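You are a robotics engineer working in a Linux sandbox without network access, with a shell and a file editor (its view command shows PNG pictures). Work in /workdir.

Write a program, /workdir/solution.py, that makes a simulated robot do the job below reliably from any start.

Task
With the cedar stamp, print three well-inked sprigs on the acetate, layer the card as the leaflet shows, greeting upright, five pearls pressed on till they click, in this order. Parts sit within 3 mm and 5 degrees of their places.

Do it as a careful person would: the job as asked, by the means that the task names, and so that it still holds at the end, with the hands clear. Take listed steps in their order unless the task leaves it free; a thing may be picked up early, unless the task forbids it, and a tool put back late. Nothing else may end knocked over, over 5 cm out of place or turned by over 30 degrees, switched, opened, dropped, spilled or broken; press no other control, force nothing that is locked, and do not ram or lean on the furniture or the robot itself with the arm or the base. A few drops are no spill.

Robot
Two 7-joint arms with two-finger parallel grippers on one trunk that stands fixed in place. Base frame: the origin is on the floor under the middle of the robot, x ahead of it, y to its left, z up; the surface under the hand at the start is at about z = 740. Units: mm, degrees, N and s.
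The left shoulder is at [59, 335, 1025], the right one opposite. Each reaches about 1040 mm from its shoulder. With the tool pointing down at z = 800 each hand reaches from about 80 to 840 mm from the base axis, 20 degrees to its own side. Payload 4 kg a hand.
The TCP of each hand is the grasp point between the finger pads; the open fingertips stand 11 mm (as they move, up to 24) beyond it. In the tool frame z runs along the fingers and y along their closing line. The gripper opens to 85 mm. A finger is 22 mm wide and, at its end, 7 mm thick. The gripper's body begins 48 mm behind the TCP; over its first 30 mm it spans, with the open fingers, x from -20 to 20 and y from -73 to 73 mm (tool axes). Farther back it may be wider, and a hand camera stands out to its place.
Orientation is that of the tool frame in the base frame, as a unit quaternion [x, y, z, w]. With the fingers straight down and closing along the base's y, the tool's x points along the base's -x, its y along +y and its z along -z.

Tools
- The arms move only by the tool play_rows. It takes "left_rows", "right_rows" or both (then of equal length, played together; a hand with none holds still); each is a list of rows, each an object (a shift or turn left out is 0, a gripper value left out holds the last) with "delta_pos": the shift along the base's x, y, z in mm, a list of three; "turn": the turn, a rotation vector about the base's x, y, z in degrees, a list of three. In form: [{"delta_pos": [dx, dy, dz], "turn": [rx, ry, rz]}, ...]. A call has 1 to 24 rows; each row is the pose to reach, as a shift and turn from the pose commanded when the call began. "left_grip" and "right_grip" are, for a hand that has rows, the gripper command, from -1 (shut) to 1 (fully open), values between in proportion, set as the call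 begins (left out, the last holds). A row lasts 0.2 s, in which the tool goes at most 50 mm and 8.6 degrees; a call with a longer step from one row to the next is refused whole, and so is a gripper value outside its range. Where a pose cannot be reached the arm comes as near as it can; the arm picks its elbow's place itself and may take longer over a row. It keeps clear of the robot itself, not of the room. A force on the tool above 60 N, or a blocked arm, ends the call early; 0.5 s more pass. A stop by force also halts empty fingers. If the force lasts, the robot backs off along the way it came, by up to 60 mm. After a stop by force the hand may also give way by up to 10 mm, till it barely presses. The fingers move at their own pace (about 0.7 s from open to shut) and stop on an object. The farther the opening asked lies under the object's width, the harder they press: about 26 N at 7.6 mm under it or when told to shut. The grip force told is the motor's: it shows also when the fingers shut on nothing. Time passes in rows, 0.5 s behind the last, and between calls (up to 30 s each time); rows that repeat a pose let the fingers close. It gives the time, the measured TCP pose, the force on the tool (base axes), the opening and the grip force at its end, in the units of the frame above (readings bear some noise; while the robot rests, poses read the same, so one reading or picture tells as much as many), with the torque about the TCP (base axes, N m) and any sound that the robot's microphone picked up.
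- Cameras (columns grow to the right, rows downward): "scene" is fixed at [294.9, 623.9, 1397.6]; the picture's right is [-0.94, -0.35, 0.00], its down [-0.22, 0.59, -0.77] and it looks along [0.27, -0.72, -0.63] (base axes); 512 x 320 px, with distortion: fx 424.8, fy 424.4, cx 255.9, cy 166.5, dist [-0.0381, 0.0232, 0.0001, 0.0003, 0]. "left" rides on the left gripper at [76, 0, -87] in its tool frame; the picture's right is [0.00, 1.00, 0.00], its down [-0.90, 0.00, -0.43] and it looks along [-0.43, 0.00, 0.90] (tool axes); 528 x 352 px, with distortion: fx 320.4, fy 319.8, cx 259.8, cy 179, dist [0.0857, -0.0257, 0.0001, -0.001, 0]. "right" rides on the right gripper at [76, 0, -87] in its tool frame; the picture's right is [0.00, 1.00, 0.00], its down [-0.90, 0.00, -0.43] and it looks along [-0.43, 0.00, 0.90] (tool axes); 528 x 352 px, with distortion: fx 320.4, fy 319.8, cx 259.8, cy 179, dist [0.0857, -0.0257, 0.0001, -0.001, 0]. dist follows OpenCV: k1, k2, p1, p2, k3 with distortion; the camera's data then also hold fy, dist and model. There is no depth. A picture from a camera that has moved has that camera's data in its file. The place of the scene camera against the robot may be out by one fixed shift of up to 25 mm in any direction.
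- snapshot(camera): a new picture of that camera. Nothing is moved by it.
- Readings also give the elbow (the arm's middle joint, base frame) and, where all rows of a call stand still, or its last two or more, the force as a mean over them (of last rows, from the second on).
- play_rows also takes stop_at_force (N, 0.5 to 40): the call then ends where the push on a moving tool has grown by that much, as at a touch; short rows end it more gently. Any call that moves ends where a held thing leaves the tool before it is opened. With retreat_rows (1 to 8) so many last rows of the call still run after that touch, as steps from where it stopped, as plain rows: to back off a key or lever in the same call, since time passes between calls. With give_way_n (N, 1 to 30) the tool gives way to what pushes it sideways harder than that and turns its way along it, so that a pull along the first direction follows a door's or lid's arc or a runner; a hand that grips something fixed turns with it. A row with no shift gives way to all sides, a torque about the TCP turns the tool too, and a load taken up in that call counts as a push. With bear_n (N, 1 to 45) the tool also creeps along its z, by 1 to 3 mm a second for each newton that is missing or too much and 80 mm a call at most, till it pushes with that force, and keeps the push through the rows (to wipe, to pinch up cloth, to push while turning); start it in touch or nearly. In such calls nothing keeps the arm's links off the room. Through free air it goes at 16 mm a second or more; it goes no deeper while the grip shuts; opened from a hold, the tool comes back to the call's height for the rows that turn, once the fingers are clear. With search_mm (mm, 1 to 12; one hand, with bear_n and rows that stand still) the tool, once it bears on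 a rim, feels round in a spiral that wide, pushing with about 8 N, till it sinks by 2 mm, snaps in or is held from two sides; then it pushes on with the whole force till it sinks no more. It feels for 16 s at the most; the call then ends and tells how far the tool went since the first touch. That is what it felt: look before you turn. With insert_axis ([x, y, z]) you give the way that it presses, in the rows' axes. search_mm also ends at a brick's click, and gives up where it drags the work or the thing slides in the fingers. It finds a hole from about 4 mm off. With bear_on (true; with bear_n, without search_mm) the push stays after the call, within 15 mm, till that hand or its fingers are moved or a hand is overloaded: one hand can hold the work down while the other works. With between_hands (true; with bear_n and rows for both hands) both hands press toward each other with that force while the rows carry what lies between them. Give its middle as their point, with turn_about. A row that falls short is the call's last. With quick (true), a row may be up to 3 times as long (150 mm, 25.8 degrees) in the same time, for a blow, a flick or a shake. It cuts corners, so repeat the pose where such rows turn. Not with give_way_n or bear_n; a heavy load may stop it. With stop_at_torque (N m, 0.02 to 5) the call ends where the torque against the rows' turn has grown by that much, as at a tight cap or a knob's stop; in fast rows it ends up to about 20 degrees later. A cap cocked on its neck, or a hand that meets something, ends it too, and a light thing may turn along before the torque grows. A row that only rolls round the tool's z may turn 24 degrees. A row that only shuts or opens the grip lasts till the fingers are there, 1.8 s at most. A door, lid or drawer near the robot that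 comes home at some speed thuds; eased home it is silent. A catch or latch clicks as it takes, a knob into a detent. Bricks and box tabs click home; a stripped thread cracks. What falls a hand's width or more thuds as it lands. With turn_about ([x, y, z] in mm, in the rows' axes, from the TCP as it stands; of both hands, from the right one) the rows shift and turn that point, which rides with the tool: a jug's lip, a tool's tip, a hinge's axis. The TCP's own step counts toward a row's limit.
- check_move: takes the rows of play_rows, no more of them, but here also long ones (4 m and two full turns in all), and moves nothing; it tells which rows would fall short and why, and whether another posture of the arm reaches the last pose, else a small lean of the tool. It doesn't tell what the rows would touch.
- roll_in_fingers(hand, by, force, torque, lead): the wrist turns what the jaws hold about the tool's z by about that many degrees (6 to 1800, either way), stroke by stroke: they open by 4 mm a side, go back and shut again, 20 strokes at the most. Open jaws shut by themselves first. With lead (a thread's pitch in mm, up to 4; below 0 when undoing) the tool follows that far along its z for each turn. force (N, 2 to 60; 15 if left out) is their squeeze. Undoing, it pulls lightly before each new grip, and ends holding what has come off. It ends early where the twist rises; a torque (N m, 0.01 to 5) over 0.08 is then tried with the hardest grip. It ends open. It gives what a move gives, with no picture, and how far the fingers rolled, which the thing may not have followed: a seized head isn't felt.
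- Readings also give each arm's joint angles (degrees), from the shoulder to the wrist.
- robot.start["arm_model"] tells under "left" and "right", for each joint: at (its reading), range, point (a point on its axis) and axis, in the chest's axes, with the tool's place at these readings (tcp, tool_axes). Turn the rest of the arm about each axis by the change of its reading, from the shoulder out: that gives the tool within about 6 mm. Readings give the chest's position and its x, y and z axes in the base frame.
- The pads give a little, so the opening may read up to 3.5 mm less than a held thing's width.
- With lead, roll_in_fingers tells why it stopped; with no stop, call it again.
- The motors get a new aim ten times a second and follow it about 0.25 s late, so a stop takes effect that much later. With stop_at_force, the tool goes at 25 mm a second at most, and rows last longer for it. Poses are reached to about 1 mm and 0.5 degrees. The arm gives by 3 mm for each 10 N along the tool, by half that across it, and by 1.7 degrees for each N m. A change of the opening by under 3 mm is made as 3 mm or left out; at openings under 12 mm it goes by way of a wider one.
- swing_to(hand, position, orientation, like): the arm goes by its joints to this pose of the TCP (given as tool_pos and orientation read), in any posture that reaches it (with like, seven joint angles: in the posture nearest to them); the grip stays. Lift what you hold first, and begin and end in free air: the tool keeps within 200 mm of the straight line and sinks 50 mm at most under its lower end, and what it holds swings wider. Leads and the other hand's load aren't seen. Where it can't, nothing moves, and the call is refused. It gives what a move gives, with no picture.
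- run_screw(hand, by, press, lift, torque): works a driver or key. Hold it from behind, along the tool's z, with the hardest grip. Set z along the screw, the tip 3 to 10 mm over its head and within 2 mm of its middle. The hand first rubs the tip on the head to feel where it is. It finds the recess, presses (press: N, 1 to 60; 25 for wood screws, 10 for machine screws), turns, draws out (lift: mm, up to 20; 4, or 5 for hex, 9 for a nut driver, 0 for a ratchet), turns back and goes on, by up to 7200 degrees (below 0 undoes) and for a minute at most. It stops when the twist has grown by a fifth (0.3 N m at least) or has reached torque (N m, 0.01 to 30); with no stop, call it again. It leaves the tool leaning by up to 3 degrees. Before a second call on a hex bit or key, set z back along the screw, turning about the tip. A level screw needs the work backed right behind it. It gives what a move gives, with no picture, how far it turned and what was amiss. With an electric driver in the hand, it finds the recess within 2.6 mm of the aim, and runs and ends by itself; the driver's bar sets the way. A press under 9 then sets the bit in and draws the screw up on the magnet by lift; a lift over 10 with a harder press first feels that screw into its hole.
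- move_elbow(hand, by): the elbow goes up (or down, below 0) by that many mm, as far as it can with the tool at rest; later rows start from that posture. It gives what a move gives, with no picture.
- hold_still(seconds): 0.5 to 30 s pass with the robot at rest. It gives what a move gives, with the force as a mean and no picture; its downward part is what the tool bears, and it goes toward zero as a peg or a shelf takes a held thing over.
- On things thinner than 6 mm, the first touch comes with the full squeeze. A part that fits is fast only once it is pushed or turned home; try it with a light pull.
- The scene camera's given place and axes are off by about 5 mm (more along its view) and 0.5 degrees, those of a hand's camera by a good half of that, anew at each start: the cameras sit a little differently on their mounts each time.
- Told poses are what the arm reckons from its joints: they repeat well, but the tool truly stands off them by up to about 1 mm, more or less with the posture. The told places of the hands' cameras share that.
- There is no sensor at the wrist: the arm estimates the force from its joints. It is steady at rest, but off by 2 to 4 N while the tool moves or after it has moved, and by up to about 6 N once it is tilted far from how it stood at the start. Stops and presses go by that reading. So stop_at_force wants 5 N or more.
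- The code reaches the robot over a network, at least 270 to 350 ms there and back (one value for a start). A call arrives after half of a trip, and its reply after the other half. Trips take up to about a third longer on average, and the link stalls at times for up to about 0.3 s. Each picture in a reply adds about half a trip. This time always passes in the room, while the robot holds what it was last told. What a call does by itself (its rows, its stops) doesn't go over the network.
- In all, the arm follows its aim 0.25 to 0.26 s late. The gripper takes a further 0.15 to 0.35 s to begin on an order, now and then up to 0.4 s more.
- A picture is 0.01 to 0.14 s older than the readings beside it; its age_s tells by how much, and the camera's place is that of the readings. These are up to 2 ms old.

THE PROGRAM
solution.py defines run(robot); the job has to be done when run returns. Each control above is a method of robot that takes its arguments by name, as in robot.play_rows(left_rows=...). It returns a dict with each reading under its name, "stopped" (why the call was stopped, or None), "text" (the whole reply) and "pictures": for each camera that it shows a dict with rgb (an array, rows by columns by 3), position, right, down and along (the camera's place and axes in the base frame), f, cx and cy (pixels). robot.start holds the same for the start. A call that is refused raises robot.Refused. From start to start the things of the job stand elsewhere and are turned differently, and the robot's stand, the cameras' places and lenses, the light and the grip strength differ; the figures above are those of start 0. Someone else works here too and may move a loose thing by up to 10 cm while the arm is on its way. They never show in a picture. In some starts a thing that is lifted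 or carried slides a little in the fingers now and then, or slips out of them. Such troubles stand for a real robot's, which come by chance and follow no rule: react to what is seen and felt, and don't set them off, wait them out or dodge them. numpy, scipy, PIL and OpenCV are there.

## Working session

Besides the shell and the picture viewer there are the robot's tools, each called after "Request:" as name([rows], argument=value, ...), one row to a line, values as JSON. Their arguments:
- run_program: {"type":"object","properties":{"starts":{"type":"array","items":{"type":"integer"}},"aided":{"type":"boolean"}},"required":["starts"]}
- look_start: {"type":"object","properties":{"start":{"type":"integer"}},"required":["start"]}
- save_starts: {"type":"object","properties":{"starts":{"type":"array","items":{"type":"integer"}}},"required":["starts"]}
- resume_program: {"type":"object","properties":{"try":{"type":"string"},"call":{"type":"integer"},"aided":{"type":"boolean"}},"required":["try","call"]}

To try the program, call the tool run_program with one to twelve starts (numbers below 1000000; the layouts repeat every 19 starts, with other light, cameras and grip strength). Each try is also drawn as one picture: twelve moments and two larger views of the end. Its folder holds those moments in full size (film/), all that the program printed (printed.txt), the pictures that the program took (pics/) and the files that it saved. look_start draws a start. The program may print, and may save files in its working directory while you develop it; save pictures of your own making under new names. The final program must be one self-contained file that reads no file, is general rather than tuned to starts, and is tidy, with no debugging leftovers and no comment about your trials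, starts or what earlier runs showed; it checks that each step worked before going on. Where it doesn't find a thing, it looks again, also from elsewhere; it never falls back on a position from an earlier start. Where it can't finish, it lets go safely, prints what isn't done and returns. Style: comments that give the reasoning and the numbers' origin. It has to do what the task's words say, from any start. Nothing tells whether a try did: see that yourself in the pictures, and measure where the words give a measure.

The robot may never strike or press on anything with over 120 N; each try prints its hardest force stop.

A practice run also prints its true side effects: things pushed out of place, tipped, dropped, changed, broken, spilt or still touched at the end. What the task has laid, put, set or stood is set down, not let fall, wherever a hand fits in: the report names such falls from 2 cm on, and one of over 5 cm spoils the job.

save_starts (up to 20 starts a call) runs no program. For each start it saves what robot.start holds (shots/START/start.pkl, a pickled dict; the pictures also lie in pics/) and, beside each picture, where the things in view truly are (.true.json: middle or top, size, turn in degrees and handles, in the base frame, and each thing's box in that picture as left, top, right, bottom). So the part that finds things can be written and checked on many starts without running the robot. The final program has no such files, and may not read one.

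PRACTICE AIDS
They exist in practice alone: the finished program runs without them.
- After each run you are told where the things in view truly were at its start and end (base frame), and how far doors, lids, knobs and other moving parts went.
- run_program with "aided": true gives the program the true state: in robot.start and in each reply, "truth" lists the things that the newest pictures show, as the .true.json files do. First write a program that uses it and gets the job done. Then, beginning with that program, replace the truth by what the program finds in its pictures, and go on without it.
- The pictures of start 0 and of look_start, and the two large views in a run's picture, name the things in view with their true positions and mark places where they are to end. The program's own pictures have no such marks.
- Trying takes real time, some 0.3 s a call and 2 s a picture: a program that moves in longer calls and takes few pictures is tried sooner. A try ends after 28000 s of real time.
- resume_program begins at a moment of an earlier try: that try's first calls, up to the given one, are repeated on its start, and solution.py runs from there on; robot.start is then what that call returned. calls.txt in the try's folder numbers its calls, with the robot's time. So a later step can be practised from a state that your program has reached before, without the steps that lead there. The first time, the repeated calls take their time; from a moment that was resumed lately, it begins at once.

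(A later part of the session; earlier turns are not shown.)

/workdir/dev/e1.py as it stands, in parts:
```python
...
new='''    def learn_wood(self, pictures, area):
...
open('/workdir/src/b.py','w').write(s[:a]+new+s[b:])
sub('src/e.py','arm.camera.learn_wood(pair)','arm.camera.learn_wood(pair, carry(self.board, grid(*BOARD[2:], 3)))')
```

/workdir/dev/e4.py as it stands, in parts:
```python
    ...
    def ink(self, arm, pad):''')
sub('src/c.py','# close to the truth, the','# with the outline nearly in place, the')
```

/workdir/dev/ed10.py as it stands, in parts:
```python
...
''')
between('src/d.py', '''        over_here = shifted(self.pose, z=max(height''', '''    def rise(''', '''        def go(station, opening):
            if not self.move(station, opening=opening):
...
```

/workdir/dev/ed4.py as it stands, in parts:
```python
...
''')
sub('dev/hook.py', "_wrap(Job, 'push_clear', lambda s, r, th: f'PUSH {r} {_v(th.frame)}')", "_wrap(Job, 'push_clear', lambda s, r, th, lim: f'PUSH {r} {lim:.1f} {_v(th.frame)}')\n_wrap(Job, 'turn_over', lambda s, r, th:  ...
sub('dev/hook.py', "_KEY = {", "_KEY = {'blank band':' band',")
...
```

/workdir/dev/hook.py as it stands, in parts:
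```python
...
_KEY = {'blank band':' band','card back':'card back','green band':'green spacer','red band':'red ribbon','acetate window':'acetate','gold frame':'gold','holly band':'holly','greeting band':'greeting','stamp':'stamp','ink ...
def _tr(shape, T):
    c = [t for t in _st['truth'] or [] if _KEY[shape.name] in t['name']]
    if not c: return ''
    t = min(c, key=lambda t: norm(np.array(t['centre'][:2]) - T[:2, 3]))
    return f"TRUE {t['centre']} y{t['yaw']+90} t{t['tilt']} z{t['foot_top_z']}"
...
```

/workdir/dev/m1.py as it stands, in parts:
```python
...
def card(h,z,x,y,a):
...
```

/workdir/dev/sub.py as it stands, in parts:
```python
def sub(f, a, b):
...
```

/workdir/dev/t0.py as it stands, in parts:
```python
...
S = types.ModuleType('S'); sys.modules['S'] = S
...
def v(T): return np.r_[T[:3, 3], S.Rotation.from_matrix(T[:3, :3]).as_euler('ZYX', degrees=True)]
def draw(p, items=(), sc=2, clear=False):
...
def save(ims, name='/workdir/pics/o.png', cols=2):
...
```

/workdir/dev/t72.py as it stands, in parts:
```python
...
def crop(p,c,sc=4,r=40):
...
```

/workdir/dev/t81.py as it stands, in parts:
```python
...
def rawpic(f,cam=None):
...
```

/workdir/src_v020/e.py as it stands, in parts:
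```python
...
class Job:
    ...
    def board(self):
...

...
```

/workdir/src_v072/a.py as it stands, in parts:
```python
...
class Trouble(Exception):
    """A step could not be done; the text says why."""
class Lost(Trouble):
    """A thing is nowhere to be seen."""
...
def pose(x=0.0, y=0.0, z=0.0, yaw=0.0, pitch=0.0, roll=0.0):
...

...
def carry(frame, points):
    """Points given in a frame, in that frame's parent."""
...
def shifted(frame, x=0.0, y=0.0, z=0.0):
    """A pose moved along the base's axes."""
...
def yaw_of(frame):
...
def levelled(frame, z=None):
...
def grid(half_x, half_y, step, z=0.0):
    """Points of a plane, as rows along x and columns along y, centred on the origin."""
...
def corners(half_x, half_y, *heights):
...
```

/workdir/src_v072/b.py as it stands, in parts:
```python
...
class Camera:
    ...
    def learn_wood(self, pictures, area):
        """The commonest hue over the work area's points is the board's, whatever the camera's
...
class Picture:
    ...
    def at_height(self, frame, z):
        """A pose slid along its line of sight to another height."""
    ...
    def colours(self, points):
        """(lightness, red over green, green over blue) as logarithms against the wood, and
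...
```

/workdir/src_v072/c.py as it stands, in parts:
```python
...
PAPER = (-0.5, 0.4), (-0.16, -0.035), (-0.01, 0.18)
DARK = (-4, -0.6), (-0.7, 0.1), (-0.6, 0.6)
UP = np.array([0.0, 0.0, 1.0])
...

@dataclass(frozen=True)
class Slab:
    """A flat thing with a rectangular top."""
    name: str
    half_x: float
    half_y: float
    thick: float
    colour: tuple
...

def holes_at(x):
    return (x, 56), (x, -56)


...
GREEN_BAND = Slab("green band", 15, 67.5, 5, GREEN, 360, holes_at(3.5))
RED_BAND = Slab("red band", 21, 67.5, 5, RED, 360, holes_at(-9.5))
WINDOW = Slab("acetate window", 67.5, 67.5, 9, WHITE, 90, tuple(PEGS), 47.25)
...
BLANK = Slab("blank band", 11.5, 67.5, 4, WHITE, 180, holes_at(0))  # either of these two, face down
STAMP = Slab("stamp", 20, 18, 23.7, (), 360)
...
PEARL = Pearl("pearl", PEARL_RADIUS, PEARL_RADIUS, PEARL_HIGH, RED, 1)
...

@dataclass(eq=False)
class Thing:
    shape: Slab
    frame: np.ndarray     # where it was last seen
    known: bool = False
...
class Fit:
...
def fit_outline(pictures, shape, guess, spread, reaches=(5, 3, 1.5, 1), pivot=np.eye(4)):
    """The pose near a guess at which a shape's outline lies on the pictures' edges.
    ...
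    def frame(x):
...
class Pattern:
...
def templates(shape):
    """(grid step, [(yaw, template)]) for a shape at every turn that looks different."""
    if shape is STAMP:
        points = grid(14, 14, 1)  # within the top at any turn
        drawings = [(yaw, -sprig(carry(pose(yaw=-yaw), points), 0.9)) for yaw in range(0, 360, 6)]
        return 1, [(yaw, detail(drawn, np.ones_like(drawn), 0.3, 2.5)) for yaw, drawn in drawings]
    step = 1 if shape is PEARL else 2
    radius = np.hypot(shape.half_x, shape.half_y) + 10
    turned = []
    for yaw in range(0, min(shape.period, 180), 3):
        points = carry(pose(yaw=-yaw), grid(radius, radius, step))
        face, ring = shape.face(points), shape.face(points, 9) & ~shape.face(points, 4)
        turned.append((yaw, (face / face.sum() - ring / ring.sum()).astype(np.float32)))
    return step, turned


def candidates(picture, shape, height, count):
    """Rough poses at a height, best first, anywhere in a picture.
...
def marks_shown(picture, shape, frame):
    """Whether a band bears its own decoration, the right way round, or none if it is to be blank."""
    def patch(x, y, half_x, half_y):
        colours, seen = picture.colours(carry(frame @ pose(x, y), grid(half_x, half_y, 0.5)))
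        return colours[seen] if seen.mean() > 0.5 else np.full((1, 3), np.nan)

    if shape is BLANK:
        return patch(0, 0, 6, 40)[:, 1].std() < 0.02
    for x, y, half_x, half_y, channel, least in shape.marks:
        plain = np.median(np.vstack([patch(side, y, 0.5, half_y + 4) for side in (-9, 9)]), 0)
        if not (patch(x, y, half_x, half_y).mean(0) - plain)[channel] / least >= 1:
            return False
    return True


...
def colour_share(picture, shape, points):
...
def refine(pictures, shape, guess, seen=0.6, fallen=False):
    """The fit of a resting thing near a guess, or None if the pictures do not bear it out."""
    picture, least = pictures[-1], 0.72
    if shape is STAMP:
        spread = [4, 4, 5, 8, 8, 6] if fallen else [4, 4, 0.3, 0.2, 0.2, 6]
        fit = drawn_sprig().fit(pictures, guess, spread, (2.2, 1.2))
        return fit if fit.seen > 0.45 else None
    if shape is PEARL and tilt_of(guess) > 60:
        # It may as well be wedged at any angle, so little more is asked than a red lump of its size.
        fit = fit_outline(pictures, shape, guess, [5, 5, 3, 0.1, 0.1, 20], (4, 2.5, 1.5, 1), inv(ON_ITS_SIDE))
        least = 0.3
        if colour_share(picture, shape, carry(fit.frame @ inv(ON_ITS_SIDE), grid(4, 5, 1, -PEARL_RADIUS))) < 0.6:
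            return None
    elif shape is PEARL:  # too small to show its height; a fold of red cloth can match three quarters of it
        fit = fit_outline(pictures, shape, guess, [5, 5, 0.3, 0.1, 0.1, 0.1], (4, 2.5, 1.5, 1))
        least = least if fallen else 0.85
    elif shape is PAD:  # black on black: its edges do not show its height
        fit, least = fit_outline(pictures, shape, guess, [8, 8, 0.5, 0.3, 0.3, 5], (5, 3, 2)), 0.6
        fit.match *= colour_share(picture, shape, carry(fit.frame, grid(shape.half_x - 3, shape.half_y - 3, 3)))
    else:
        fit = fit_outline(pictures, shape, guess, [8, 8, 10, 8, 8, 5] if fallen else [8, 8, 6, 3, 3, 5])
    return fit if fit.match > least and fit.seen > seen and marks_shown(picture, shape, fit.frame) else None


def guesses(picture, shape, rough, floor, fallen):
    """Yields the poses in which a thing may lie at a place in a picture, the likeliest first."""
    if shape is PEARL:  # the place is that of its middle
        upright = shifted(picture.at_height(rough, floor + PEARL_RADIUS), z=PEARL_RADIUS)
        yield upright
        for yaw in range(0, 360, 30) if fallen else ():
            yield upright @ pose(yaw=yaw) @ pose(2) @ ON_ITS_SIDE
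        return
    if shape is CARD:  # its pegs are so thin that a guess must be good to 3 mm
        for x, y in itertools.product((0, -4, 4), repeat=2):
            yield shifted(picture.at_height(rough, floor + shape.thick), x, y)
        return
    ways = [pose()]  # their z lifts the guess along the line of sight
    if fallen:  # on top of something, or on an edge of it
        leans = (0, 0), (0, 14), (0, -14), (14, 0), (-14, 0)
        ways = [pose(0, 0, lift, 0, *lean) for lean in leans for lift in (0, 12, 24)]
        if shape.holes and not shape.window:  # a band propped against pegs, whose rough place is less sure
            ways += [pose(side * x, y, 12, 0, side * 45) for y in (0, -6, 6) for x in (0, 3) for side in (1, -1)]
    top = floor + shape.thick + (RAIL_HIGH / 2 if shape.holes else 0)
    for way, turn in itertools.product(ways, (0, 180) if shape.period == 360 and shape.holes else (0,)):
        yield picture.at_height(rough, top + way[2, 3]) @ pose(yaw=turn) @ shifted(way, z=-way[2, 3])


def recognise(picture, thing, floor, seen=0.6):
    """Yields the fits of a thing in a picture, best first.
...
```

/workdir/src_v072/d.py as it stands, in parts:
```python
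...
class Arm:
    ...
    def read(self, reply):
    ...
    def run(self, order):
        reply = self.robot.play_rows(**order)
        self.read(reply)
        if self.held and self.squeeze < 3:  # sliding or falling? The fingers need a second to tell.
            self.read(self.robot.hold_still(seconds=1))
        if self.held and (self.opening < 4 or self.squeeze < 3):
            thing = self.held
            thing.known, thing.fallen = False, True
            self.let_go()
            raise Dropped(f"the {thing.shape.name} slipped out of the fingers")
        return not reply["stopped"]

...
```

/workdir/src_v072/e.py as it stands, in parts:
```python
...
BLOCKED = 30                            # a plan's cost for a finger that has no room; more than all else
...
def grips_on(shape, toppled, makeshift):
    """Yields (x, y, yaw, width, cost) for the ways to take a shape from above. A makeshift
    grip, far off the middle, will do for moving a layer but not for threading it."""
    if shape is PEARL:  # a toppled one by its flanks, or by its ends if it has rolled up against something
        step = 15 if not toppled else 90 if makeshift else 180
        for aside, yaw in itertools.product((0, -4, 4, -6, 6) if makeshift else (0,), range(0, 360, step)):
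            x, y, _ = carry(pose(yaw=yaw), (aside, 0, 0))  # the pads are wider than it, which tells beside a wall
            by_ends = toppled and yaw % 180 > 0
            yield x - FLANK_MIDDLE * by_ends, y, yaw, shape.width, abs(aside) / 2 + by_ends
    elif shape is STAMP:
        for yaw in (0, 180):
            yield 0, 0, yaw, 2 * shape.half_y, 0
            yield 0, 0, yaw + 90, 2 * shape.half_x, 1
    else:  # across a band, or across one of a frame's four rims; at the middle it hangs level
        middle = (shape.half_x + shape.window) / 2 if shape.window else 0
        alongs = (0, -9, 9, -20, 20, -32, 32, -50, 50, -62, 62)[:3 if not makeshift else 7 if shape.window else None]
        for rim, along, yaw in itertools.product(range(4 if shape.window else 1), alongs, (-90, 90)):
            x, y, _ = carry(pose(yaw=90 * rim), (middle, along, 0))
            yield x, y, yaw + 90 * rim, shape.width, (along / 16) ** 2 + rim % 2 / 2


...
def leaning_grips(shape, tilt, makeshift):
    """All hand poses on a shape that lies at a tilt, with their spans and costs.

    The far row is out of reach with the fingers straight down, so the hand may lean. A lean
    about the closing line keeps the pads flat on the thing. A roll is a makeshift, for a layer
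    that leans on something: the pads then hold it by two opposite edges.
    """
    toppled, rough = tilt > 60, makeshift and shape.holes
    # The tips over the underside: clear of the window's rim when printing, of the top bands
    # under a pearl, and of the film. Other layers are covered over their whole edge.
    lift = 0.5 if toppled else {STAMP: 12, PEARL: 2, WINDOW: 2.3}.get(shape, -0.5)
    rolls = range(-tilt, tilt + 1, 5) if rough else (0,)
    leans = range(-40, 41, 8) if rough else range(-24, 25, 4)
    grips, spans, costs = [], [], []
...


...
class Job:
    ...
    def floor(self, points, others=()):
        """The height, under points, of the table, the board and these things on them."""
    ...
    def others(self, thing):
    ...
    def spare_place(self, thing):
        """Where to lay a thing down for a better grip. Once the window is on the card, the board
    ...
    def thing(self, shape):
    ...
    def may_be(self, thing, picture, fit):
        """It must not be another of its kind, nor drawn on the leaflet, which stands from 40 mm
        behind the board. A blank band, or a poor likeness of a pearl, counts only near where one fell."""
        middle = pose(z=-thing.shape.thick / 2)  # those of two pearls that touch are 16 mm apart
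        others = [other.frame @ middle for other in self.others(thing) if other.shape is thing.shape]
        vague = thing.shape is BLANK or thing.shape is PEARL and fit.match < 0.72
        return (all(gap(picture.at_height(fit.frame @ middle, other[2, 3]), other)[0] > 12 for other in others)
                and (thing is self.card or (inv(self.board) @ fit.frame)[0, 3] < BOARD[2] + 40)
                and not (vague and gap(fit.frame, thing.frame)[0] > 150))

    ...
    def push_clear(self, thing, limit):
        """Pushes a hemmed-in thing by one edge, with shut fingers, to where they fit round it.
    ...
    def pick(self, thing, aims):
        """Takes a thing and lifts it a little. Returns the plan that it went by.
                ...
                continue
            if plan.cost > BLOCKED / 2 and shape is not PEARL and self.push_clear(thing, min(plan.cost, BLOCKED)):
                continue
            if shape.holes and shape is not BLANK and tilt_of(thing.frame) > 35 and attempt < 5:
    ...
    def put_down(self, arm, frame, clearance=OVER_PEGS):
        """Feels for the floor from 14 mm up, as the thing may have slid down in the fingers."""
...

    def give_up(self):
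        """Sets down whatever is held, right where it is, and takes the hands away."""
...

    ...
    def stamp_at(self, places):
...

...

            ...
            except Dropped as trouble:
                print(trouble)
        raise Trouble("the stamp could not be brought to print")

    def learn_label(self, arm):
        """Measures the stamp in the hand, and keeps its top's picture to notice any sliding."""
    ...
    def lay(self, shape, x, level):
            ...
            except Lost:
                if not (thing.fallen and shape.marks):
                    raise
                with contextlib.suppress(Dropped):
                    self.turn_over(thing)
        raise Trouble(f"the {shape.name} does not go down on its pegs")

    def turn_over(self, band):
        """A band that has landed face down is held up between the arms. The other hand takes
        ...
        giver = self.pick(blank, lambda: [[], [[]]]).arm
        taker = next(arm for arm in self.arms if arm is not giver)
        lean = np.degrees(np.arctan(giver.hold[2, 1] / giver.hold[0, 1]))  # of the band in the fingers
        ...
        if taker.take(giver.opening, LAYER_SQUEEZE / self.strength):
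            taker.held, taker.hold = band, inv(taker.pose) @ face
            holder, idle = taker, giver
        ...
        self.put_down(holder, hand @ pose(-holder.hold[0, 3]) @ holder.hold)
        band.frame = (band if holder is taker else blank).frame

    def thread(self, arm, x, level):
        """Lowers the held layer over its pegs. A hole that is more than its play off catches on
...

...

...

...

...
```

View /workdir/pics/o.png

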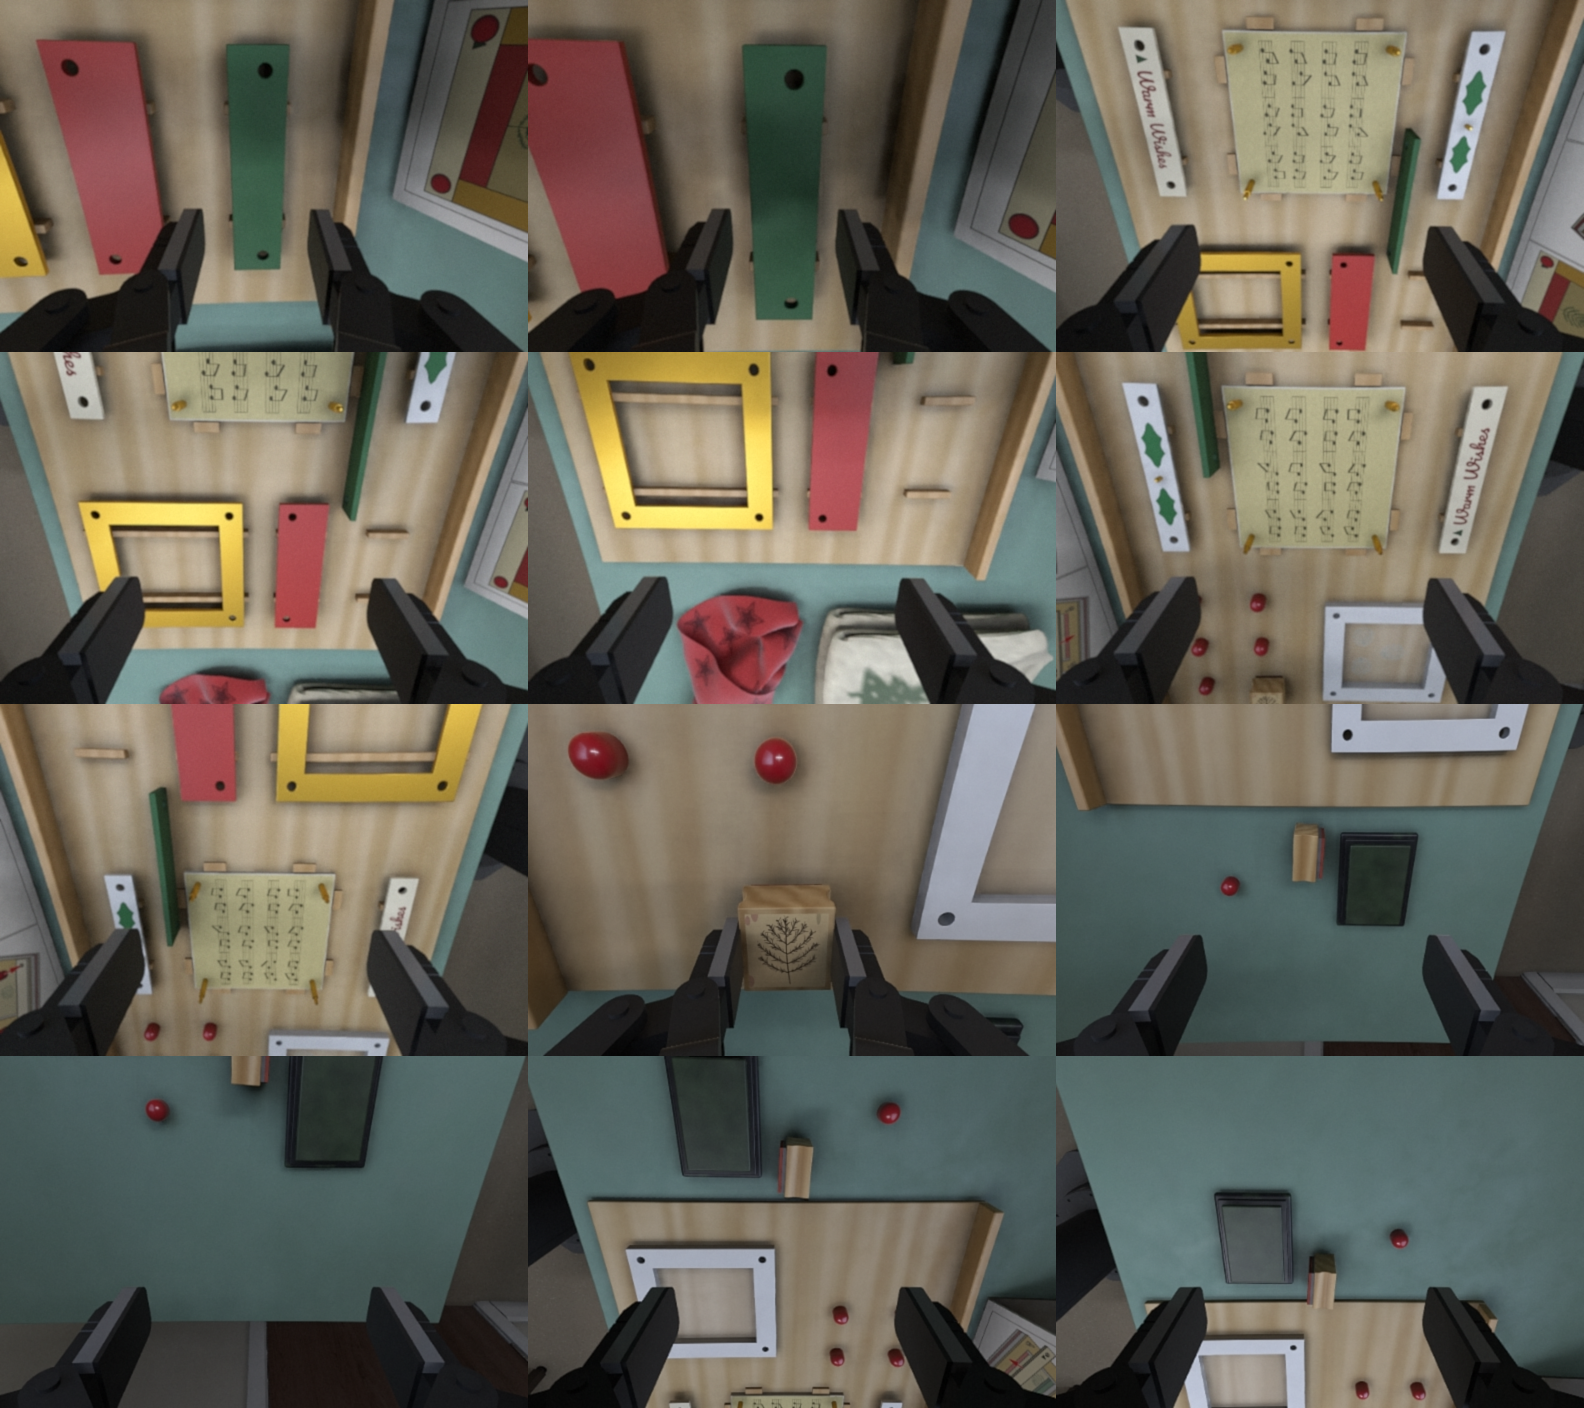

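```bash
cd /workdir; python -c "
from PIL import Image
L=[('072_start210/pics/068_left',255,150),('072_start210/pics/094_left',268,112),('072_start210/pics/096_left',266,225),('072_start210/pics/060_left',255,230),('072_start206/pics/234_right',350,170),('072_start206/pics/266_right',165,130)]
W=Image.new('RGB',(500*3,500*2))
for k,(f,x,y) in enumerate(L):
    h=50 if k!=3 else 70
    W.paste(Image.open('runs/'+f+'.png').convert('RGB').crop((x-h,y-h,x+h,y+h)).resize((500,500),Image.BICUBIC),(500*(k%3),500*(k//3)))
W.save('pics/o.png')"; cat dev/x_stamp.py; cat dev/x_drop.py
```

```text
_DROP.update({'stamp': (0.04, 3)})
def _short(s):
    s.get_bearings(); s.print_sprigs(); s.done()
Job.run = _short
_DROP.update({'green band': (0.06, 1), 'red band': (0.06, 1), 'acetate window': (0.06, 1), 'gold frame': (0.06, 1), 'holly band': (0.12, 1), 'greeting band': (0.12, 1), 'pearl': (0.08, 1)})
```

View /workdir/pics/o.png

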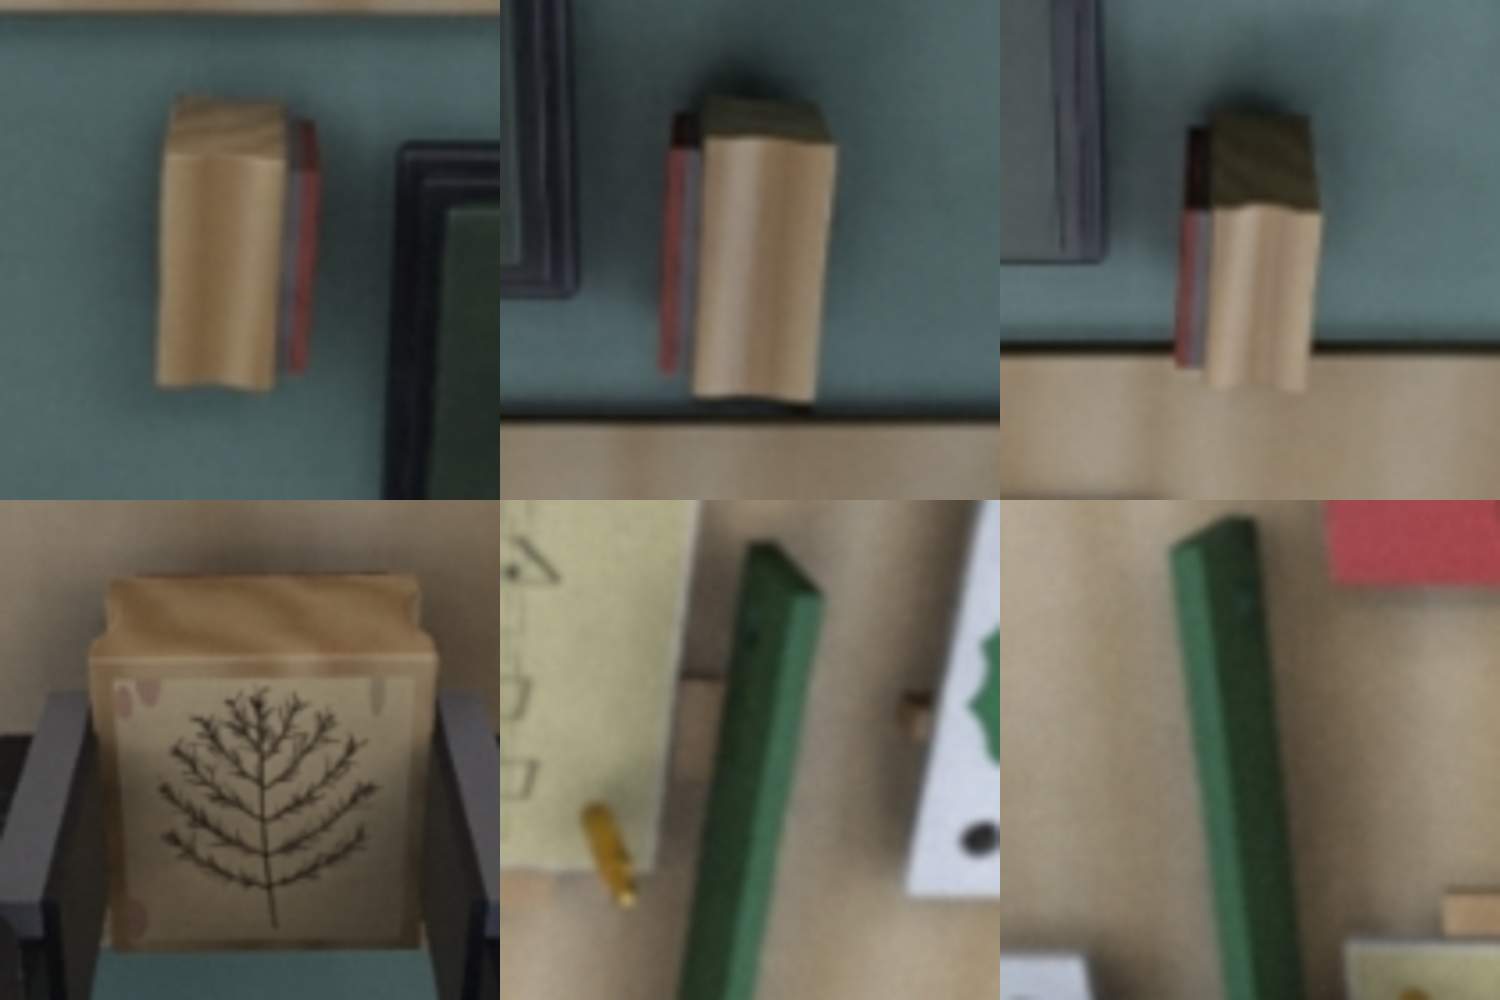

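```bash
cd /workdir/dev; cat sub.py; cat > e2.py <<'E'
from sub import *
sub('src/c.py','''DARK = (-4''','''RUBBER = (-2, 0.5), (0.16, 3), (-1, 0.2)
DARK = (-4''')
sub('src/c.py','''def holes_at(x):''','''@dataclass(frozen=True)
class Side(Slab):
    """What shows of a thing that has landed on a side, or on its back."""
    tips: tuple = ()  # pitches, the better first, from which it falls over when it is let go


def holes_at(x):''')
sub('src/c.py','''

@dataclass(eq=False)
class Thing:''','''# The edge of the rubber, with the block towards +x. The stamp is balanced at 55 to 60 degrees from flat.
STAMP_SIDE = Side("stamp on its side", 1.5, 17.5, 36.5, RUBBER, 360, tips=(-72, -50))
STAMP_BACK = Side("stamp on its back", 18, 17, STAMP.thick, RUBBER, 180, tips=(-72,))


def other_faces(shape):
    """How else a thing may look after a fall. A band on its edge is balanced at 10 degrees."""
    if shape is STAMP:
        return [STAMP_SIDE, STAMP_BACK]
    edge = Side(f"{shape.name} on its edge", shape.thick / 2, shape.half_y, 2 * shape.half_x, shape.colour, 180,
                tips=(22,))
    return [] if shape.window else [BLANK, edge] if shape.marks else [edge]


@dataclass(eq=False)
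class Thing:''')
sub('src/c.py','''    step = 1 if shape is PEARL else 2
''','''    step = 1 if shape is PEARL or shape is STAMP_SIDE else 2
''')
sub('src/c.py','''        return patch(0, 0, 6, 40)[:, 1].std() < 0.02
''','''        return patch(0, 0, 6, 40)[:, 1].std() < 0.02
    if shape is STAMP_SIDE:  # beside the rubber lies grey foam, and then the wood
        return patch(3, 0, 0.5, 12)[:, 2].mean() < -0.12 and abs(patch(12, 0, 5, 12).mean(0)[1:]).max() < 0.12
''')
sub('src/c.py','''    else:
        fit = fit_outline(pictures, shape, guess, [8, 8, 10''','''    elif isinstance(shape, Side):  # too narrow to show a lean
        fit = fit_outline(pictures, shape, guess, [4, 6, 3, 3, 0.3, 5], (4, 2, 1.5, 1))
        fit.match *= colour_share(picture, shape, carry(fit.frame, grid(shape.half_x - 1, shape.half_y - 3, 1))) > 0.4
    else:
        fit = fit_outline(pictures, shape, guess, [8, 8, 10''')
sub('src/c.py','''    ways = [pose()]  # their''','''    if isinstance(shape, Side):  # its flank has the same colour, and draws the rough place aside
        for x, turn in itertools.product((0, -4, 4, -8, 8), range(0, shape.period, 180)):
            yield picture.at_height(rough, floor + shape.thick) @ pose(x, yaw=turn)
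        return
    ways = [pose()]  # their''')
sub('src/d.py','(self.opening < 4 or self.squeeze < 3)','(self.opening < 1.5 or self.squeeze < 3)')
sub('src/e.py','''    elif shape is STAMP:
        for yaw in (0, 180):
            yield 0, 0, yaw, 2 * shape.half_y, 0
            yield 0, 0, yaw + 90, 2 * shape.half_x, 1
''','''    elif shape is STAMP or shape is STAMP_BACK:
        for yaw in (0, 180):
            yield 0, 0, yaw, 2 * STAMP.half_y, 0
            yield 0, 0, yaw + 90, 2 * STAMP.half_x, 1
    elif shape is STAMP_SIDE:  # by the block's ends, whichever pair those are
        for yaw in (0, 180):
            yield 12, 0, yaw, 37, 0
''')
sub('src/e.py','''    # under a pearl, and of the film. Other layers are covered over their whole edge.
    lift = 0.5 if toppled else {STAMP: 12, PEARL: 2, WINDOW: 2.3}.get(shape, -0.5)
''','''    # under a pearl, and of the film. Other layers are covered over their whole edge, and of
    # a band that stands on edge, the top 8 mm.
    lifts = {STAMP: 12, STAMP_BACK: 9, STAMP_SIDE: 19, PEARL: 2, WINDOW: 2.3}
    lift = 0.5 if toppled else lifts.get(shape, -0.5 if shape.holes else shape.thick - 8)
''')
sub('src/e.py','''        """It must not be another of its kind, nor drawn on the leaflet, which stands from 40 mm
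        behind the board. A blank band, or a poor likeness of a pearl, counts only near where one fell."""
''','''        """It must not be another of its kind, nor drawn on the leaflet, which stands from 40 mm
        behind the board. What has little to tell it by counts only near where the thing fell, and a
        side must stand free, or it is the flank of something else."""
        if isinstance(thing.shape, Side):
            beside = carry(fit.frame, corners(7, 0, 0))
            if (beside[:, 2] - self.floor(beside, self.others(thing))).min() < 10:
                return False
''')
sub('src/e.py','''vague = thing.shape is BLANK or thing.shape is PEARL and fit.match < 0.72''','''vague = thing.shape is BLANK or isinstance(thing.shape, Side) or thing.shape is PEARL and fit.match < 0.72''')
sub('src/e.py','''            if plan.cost > BLOCKED / 2 and shape is not PEARL and self.push_clear(thing, min(plan.cost, BLOCKED)):
''','''            slides = shape.holes or shape is STAMP
            if plan.cost > BLOCKED / 2 and slides and self.push_clear(thing, min(plan.cost, BLOCKED)):
''')
sub('src/e.py','''    def give_up(self):''','''    def set_right(self, thing):
        """A fallen thing that is nowhere to be seen may show another of its faces."""
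        for shape in other_faces(thing.shape) if thing.fallen else ():
            face = Thing(shape, thing.frame, fallen=True)
            try:
                (self.turn_over if shape is BLANK else self.tip_over)(thing, face)
            except Lost:
                continue
            except Dropped as trouble:
                print(trouble)
            thing.frame = pose(*face.frame[:3, 3], yaw_of(thing.frame))
            return
        raise Lost(f"the {thing.shape.name} is nowhere to be seen")

    def tip_over(self, thing, side):
        """Takes a thing as it lies, and sets it down in a free place, tipped past its balance."""
        shape, place = side.shape, shifted(self.spare_place(thing), z=-thing.shape.thick)
        if thing.shape in (GREEN_BAND, RED_BAND):  # their own places are rails; the card is flat and still free
            place = self.card.frame @ pose(-10)

        def tipped(yaw, pitch):
            lowest = carry(pose(pitch=pitch), corners(shape.half_x, 0, -shape.thick))[:, 2].min()
            return [levelled(place) @ pose(0, 0, -lowest, yaw, pitch)]

        yaws = range(0, 360, 30 if thing.shape is STAMP else 180)
        plan = self.pick(side, lambda: [[]] + [[tipped(yaw, pitch) for yaw in yaws] for pitch in shape.tips])
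        self.put_down(plan.arm, plan.goals[0])

    def turn_over(self, band, blank):
        """A band that has landed face down is held up between the arms. The other hand takes
        it from the other side, a finger's width further along, and lays it down face up."""
        giver = self.pick(blank, lambda: [[], [[]]]).arm
TURN
    def give_up(self):''')
s=open('/workdir/src/e.py').read()
a=s.index('    def turn_over(self, band):'); b=s.index('    def thread(self')
old=s[a:b]; body=old[old.index('        taker = next('):]
body=body.replace('taker.held, taker.hold = band, inv','taker.held, taker.hold = blank, inv').replace('        band.frame = (band if holder is taker else blank).frame\n','')
s=s[:a]+s[b:]; s=s.replace('TURN\n',body)
s=s.replace('''    def turn_over(self, band, blank):''','''    def turn_over(self, blank):''').replace('''                (self.turn_over if shape is BLANK else self.tip_over)(thing, face)
''','''                if shape is BLANK:
                    self.turn_over(face)
                else:
                    self.tip_over(thing, face)
''')
open('/workdir/src/e.py','w').write(s)
sub('src/e.py','''                if not (thing.fallen and shape.marks):
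                    raise
                with contextlib.suppress(Dropped):
                    self.turn_over(thing)
''','''                self.set_right(thing)
''')
sub('src/e.py','''                print(trouble)
        raise Trouble("the stamp could not be brought to print")''','''                print(trouble)
            except Lost:
                self.set_right(stamp)
        raise Trouble("the stamp could not be brought to print")''')
sub('dev/hook.py',"if _KEY[shape.name] in t['name']]","if _KEY[shape.name.split(' on its')[0]] in t['name']]")
E
python e2.py; sed -n '/def set_right/,/def give_up/p' ../src/e.py
cat > t84.py <<'E'
from t81 import *
area=S.carry(S.pose(620,0,746),S.grid(175,310,3))
def cam(r,side):
    F=sorted(glob.glob(f'/workdir/runs/{r}/pics/*_{side}.json'))[1:3]
    a=rawpic(F[0]); b=rawpic(F[1],a.camera); a.camera.learn_wood([a,b],area); return a.camera
import time
ims=[]
for r,side,ns,shape,at,fl in (('072_start210','left',(68,71,73,94,96,98),S.STAMP_SIDE,(620,255),740),('072_start206','right',(234,236,263,266,249),S.other_faces(S.GREEN_BAND)[0],(700,-110),746)):
    c=cam(r,side)
    for n in ns:
        p=rawpic(f'/workdir/runs/{r}/pics/{n:03d}_{side}.json',c); th=S.Thing(shape,S.pose(*at,770),fallen=True); t=time.time()
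        print(n,'cands',[v(k)[:4].round().tolist() for k in S.candidates(p,shape,fl+shape.thick+3,6)])
        fits=list(S.recognise(p,th,lambda q:fl))
        for f in fits:
            print('   ',v(f.frame),f.match,f.seen, [p.colours(S.carry(f.frame@S.pose(x),S.grid(.5,12,.5)))[0].mean((0,1)) for x in (0,3,12)])
        print('   t',time.time()-t)
        ims.append(draw(p,[(shape,f.frame,(0,255,255)) for f in fits],1))
save(ims,cols=3)
E
python t84.py
```

```text
def sub(f, a, b):
    f = '/workdir/' + f; s = open(f).read(); assert s.count(a) == 1, (f, s.count(a), a); open(f, 'w').write(s.replace(a, b))
def between(f, a, b, new):
    f = '/workdir/' + f; s = open(f).read(); assert s.count(a) == 1, (f, s.count(a), a); i = s.index(a); j = s.index(b, i + 1) if b else len(s)
    open(f, 'w').write(s[:i] + new + s[j:])
    def set_right(self, thing):
        """A fallen thing that is nowhere to be seen may show another of its faces."""
        for shape in other_faces(thing.shape) if thing.fallen else ():
            face = Thing(shape, thing.frame, fallen=True)
            try:
                if shape is BLANK:
                    self.turn_over(face)
                else:
                    self.tip_over(thing, face)
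            except Lost:
                continue
            except Dropped as trouble:
                print(trouble)
            thing.frame = pose(*face.frame[:3, 3], yaw_of(thing.frame))
            return
        raise Lost(f"the {thing.shape.name} is nowhere to be seen")

    def tip_over(self, thing, side):
        """Takes a thing as it lies, and sets it down in a free place, tipped past its balance."""
        shape, place = side.shape, shifted(self.spare_place(thing), z=-thing.shape.thick)
        if thing.shape in (GREEN_BAND, RED_BAND):  # their own places are rails; the card is flat and still free
            place = self.card.frame @ pose(-10)

        def tipped(yaw, pitch):
            lowest = carry(pose(pitch=pitch), corners(shape.half_x, 0, -shape.thick))[:, 2].min()
            return [levelled(place) @ pose(0, 0, -lowest, yaw, pitch)]

        yaws = range(0, 360, 30 if thing.shape is STAMP else 180)
        plan = self.pick(side, lambda: [[]] + [[tipped(yaw, pitch) for yaw in yaws] for pitch in shape.tips])
        self.put_down(plan.arm, plan.goals[0])

    def turn_over(self, blank):
        """A band that has landed face down is held up between the arms. The other hand takes
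        it from the other side, a finger's width further along, and lays it down face up."""
        giver = self.pick(blank, lambda: [[], [[]]]).arm
        taker = next(arm for arm in self.arms if arm is not giver)
        lean = np.degrees(np.arctan(giver.hold[2, 1] / giver.hold[0, 1]))  # of the band in the fingers
        giver.rise(120, 25)
        giver.travel(MEETING @ pose(yaw=giver.side * 90, pitch=90 + lean), 0)
        face = giver.pose @ giver.hold @ pose(z=-BLANK.thick, pitch=180)
        along = carry(inv(giver.hold), (0, 0, -tip_length(giver.opening)))[1]
        target = MEETING @ pose(yaw=taker.side * 90, pitch=90)
        target[:3, 3] = carry(face, (0, along - np.copysign(36, along), -BLANK.thick / 2))
        # The tips go 10 mm past its middle, which allows for a slant and for both arms' errors.
        target = target @ pose(z=tip_length(BLANK.width) - 10)
        taker.travel(target @ pose(z=60), 0, BLANK.width + 24)
        taker.lower(target, 3)
        if taker.take(giver.opening, LAYER_SQUEEZE / self.strength):
            taker.held, taker.hold = blank, inv(taker.pose) @ face
            holder, idle = taker, giver
        else:
            holder, idle = giver, taker
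        idle.held = None
        idle.grip(BLANK.width + 24)
        idle.move(idle.pose @ pose(z=60))
        idle.park()
        gone = self.thing(WINDOW if holder.side > 0 else GOLD_FRAME)  # its place, on that arm's side, is free by now
        hand = levelled(gone.home) @ pose(z=tip_length(BLANK.width) - gone.shape.thick, yaw=holder.side * 90)
        self.put_down(holder, hand @ pose(-holder.hold[0, 3]) @ holder.hold)

    def give_up(self):
68 cands [[615.0, 250.0, 780.0, 177.0], [592.0, 461.0, 780.0, 90.0], [615.0, 241.0, 780.0, 0.0], [616.0, 258.0, 780.0, 174.0], [528.0, 462.0, 780.0, 87.0], [536.0, 461.0, 780.0, 90.0]]
   t 3.204143762588501
71 cands [[605.0, 565.0, 780.0, 6.0], [606.0, 494.0, 780.0, 177.0], [396.0, 500.0, 780.0, 42.0], [379.0, 518.0, 780.0, 42.0], [387.0, 510.0, 780.0, 42.0], [593.0, 480.0, 780.0, 105.0]]
   t 3.2640888690948486
73 cands [[615.0, 242.0, 780.0, 177.0], [615.0, 233.0, 780.0, 0.0], [614.0, 225.0, 780.0, 0.0], [616.0, 250.0, 780.0, 174.0], [689.0, 261.0, 780.0, 156.0], [686.0, 253.0, 780.0, 165.0]]
   t 3.398131847381592
94 cands [[613.0, 259.0, 780.0, 177.0], [612.0, 251.0, 780.0, 177.0], [722.0, 72.0, 780.0, 24.0], [666.0, 70.0, 780.0, 12.0], [665.0, 78.0, 780.0, 6.0], [665.0, 123.0, 780.0, 12.0]]
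    [612.55 255.41 774.93  -3.52   0.01   1.84] 1.0 1.0 [array([-0.52,  0.34, -0.15], dtype=float32), array([-0.37, -0.02, -0.17], dtype=float32), array([ 0.  ,  0.03, -0.  ], dtype=float32)]
    [612.1  247.94 776.5   -3.28  -0.    -0.16] 0.8055555555555556 1.0 [array([-0.47,  0.25, -0.16], dtype=float32), array([-0.36, -0.05, -0.17], dtype=float32), array([-0.02,  0.03, -0.  ], dtype=float32)]
   t 2.9513068199157715
96 cands [[613.0, 264.0, 780.0, 177.0], [722.0, 141.0, 780.0, 15.0], [666.0, 142.0, 780.0, 6.0], [667.0, 134.0, 780.0, 6.0], [614.0, 272.0, 780.0, 177.0], [724.0, 133.0, 780.0, 15.0]]
    [612.42 259.79 776.19  -2.66  -0.     1.8 ] 0.9722222222222222 1.0 [array([-0.42,  0.26, -0.16], dtype=float32), array([-0.22, -0.  , -0.17], dtype=float32), array([ 0.13,  0.03, -0.  ], dtype=float32)]
    [612.87 267.6  776.73  -3.59   0.    -0.  ] 0.8888888888888888 1.0 [array([-0.54,  0.26, -0.16], dtype=float32), array([-0.34, -0.01, -0.15], dtype=float32), array([ 0.11,  0.02, -0.  ], dtype=float32)]
   t 2.983729362487793
98 cands [[853.0, -19.0, 780.0, 54.0], [846.0, -14.0, 780.0, 54.0], [860.0, -24.0, 780.0, 54.0], [729.0, 55.0, 780.0, 48.0], [665.0, 64.0, 780.0, 15.0], [668.0, 53.0, 780.0, 15.0]]
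   t 3.1859774589538574
234 cands [[692.0, -106.0, 779.0, 0.0], [692.0, -72.0, 779.0, 0.0], [692.0, -140.0, 779.0, 0.0], [694.0, -40.0, 779.0, 177.0], [694.0, -172.0, 779.0, 3.0], [730.0, -48.0, 779.0, 177.0]]
    [ 695.83 -109.22  776.14   -1.89   -0.01   -0.73] 0.9605263157894737 1.0 [array([-0.52, -0.49,  0.07], dtype=float32), array([-0.2 , -0.14, -0.02], dtype=float32), array([-0.07,  0.  ,  0.01], dtype=float32)]
    [696.94 -73.24 775.82  -1.53   0.     0.07] 0.7368421052631579 1.0 [array([-0.54, -0.49,  0.07], dtype=float32), array([-0.23, -0.15, -0.03], dtype=float32), array([-0.28,  0.  , -0.01], dtype=float32)]
    [ 695.18 -142.    775.53   -1.3     0.01    0.58] 0.8157894736842105 1.0 [array([-0.51, -0.48,  0.08], dtype=float32), array([-0.13, -0.13, -0.01], dtype=float32), array([-0.03,  0.  ,  0.03], dtype=float32)]
   t 1.3545963764190674
236 cands [[693.0, -127.0, 779.0, 177.0], [695.0, -95.0, 779.0, 177.0], [693.0, -161.0, 779.0, 0.0], [697.0, -63.0, 779.0, 174.0], [695.0, -193.0, 779.0, 3.0]]
    [ 695.98 -127.91  776.11   -1.7     0.01   -0.24] 0.8611111111111112 0.9473684210526315 [array([-0.51, -0.5 ,  0.07], dtype=float32), array([-0.13, -0.13, -0.03], dtype=float32), array([-0.02, -0.  ,  0.  ], dtype=float32)]
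    [696.95 -95.5  775.93  -1.72   0.01  -0.31] 0.9642857142857143 0.7368421052631579 [array([-0.65, -0.5 ,  0.06], dtype=float32), array([-0.23, -0.13, -0.05], dtype=float32), array([-0.25, -0.01, -0.03], dtype=float32)]
   t 0.9632844924926758
263 cands [[695.0, -100.0, 779.0, 177.0], [697.0, -62.0, 779.0, 177.0], [733.0, -36.0, 779.0, 177.0], [731.0, -72.0, 779.0, 177.0]]
    [ 699.24 -100.02  775.61   -1.48    0.01   -0.3 ] 0.7962962962962963 0.7105263157894737 [array([-0.59, -0.51,  0.07], dtype=float32), array([-0.26, -0.13, -0.04], dtype=float32), array([-0.32,  0.01, -0.  ], dtype=float32)]
   t 1.011803388595581
266 cands [[695.0, -121.0, 779.0, 177.0], [693.0, -153.0, 779.0, 177.0], [697.0, -89.0, 779.0, 177.0], [691.0, -185.0, 779.0, 177.0], [699.0, -57.0, 779.0, 177.0]]
    [ 698.96 -118.03  775.83   -1.38   -0.      0.28] 0.9868421052631579 1.0 [array([-0.64, -0.51,  0.08], dtype=float32), array([-0.34, -0.15, -0.02], dtype=float32), array([-0.39,  0.01,  0.01], dtype=float32)]
    [ 698.14 -152.03  775.68   -1.48    0.     -0.03] 0.7368421052631579 1.0 [array([-0.58, -0.51,  0.07], dtype=float32), array([-0.22, -0.12, -0.02], dtype=float32), array([-0.11,  0.  ,  0.01], dtype=float32)]
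    [699.7  -86.98 775.97  -1.5    0.01  -0.15] 0.7236842105263158 1.0 [array([-0.79, -0.51,  0.08], dtype=float32), array([-0.46, -0.14, -0.02], dtype=float32), array([-0.65, -0.  ,  0.04], dtype=float32)]
   t 1.0637376308441162
249 cands []
   t 0.2206730842590332
```

```bash
cd /workdir/dev; cat > t85.py <<'E'
from t81 import *
area=S.carry(S.pose(620,0,746),S.grid(175,310,3))
def cam(r,side):
    F=sorted(glob.glob(f'/workdir/runs/{r}/pics/*_{side}.json'))[1:3]
    a=rawpic(F[0]); b=rawpic(F[1],a.camera); a.camera.learn_wood([a,b],area); return a.camera
r='072_start210'; c=cam(r,'left'); sh=S.STAMP_SIDE
for n,y in ((68,252),(73,246),(94,255),(96,260)):
    p=rawpic(f'/workdir/runs/{r}/pics/{n:03d}_left.json',c)
    f=S.fit_outline([p],sh,S.pose(614,y,776,-3),[4,6,3,3,.3,5],(4,2,1.5,1)); print(n,v(f.frame),f.match,f.seen)
    print(np.array([p.colours(S.carry(f.frame@S.pose(x),S.grid(.2,12,.5)))[0].mean((0,1)) for x in (-3,-2,-1,0,1,2,3,4,5,6,8,12,16)]).T)
E
python t85.py
```

```text
68 [614.46 253.65 775.33  -3.28  -0.    -1.03] 1.0 1.0
[[-0.75 -0.72 -0.64 -0.56 -0.49 -0.43 -0.42 -0.32 -0.14 -0.05  0.05 -0.09 -0.23]
 [-0.24 -0.04  0.24  0.37  0.26  0.07 -0.01  0.03  0.06  0.06  0.03  0.08  0.11]
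 [-0.15 -0.14 -0.12 -0.12 -0.17 -0.2  -0.15 -0.02  0.07  0.1   0.08  0.13  0.19]]
73 [614.27 244.79 775.8   -3.26   0.     0.59] 0.9444444444444444 1.0
[[-0.73 -0.72 -0.68 -0.63 -0.57 -0.5  -0.45 -0.31 -0.15 -0.06  0.01 -0.18 -0.33]
 [-0.22 -0.03  0.2   0.3   0.23  0.08  0.02  0.03  0.05  0.05  0.04  0.09  0.1 ]
 [-0.14 -0.13 -0.12 -0.13 -0.16 -0.17 -0.11 -0.01  0.07  0.09  0.09  0.15  0.19]]
94 [612.53 255.25 774.33  -3.51   0.01   1.74] 1.0 1.0
[[-0.59 -0.6  -0.57 -0.52 -0.46 -0.38 -0.38 -0.3  -0.1   0.01  0.14  0.01 -0.16]
 [-0.22 -0.03  0.24  0.37  0.24  0.03 -0.03  0.01  0.04  0.03 -0.    0.03  0.09]
 [-0.19 -0.17 -0.15 -0.14 -0.19 -0.22 -0.18 -0.06  0.01  0.02 -0.04 -0.01  0.09]]
96 [612.4  259.36 775.56  -2.62  -0.     1.63] 0.9722222222222222 1.0
[[-0.28 -0.32 -0.41 -0.42 -0.35 -0.25 -0.22 -0.16 -0.01  0.1   0.23  0.13  0.05]
 [-0.23 -0.1   0.12  0.28  0.23  0.08 -0.01 -0.    0.02  0.03  0.01  0.03  0.05]
 [-0.18 -0.17 -0.16 -0.16 -0.19 -0.21 -0.18 -0.1  -0.02  0.01 -0.03 -0.01  0.01]]
```

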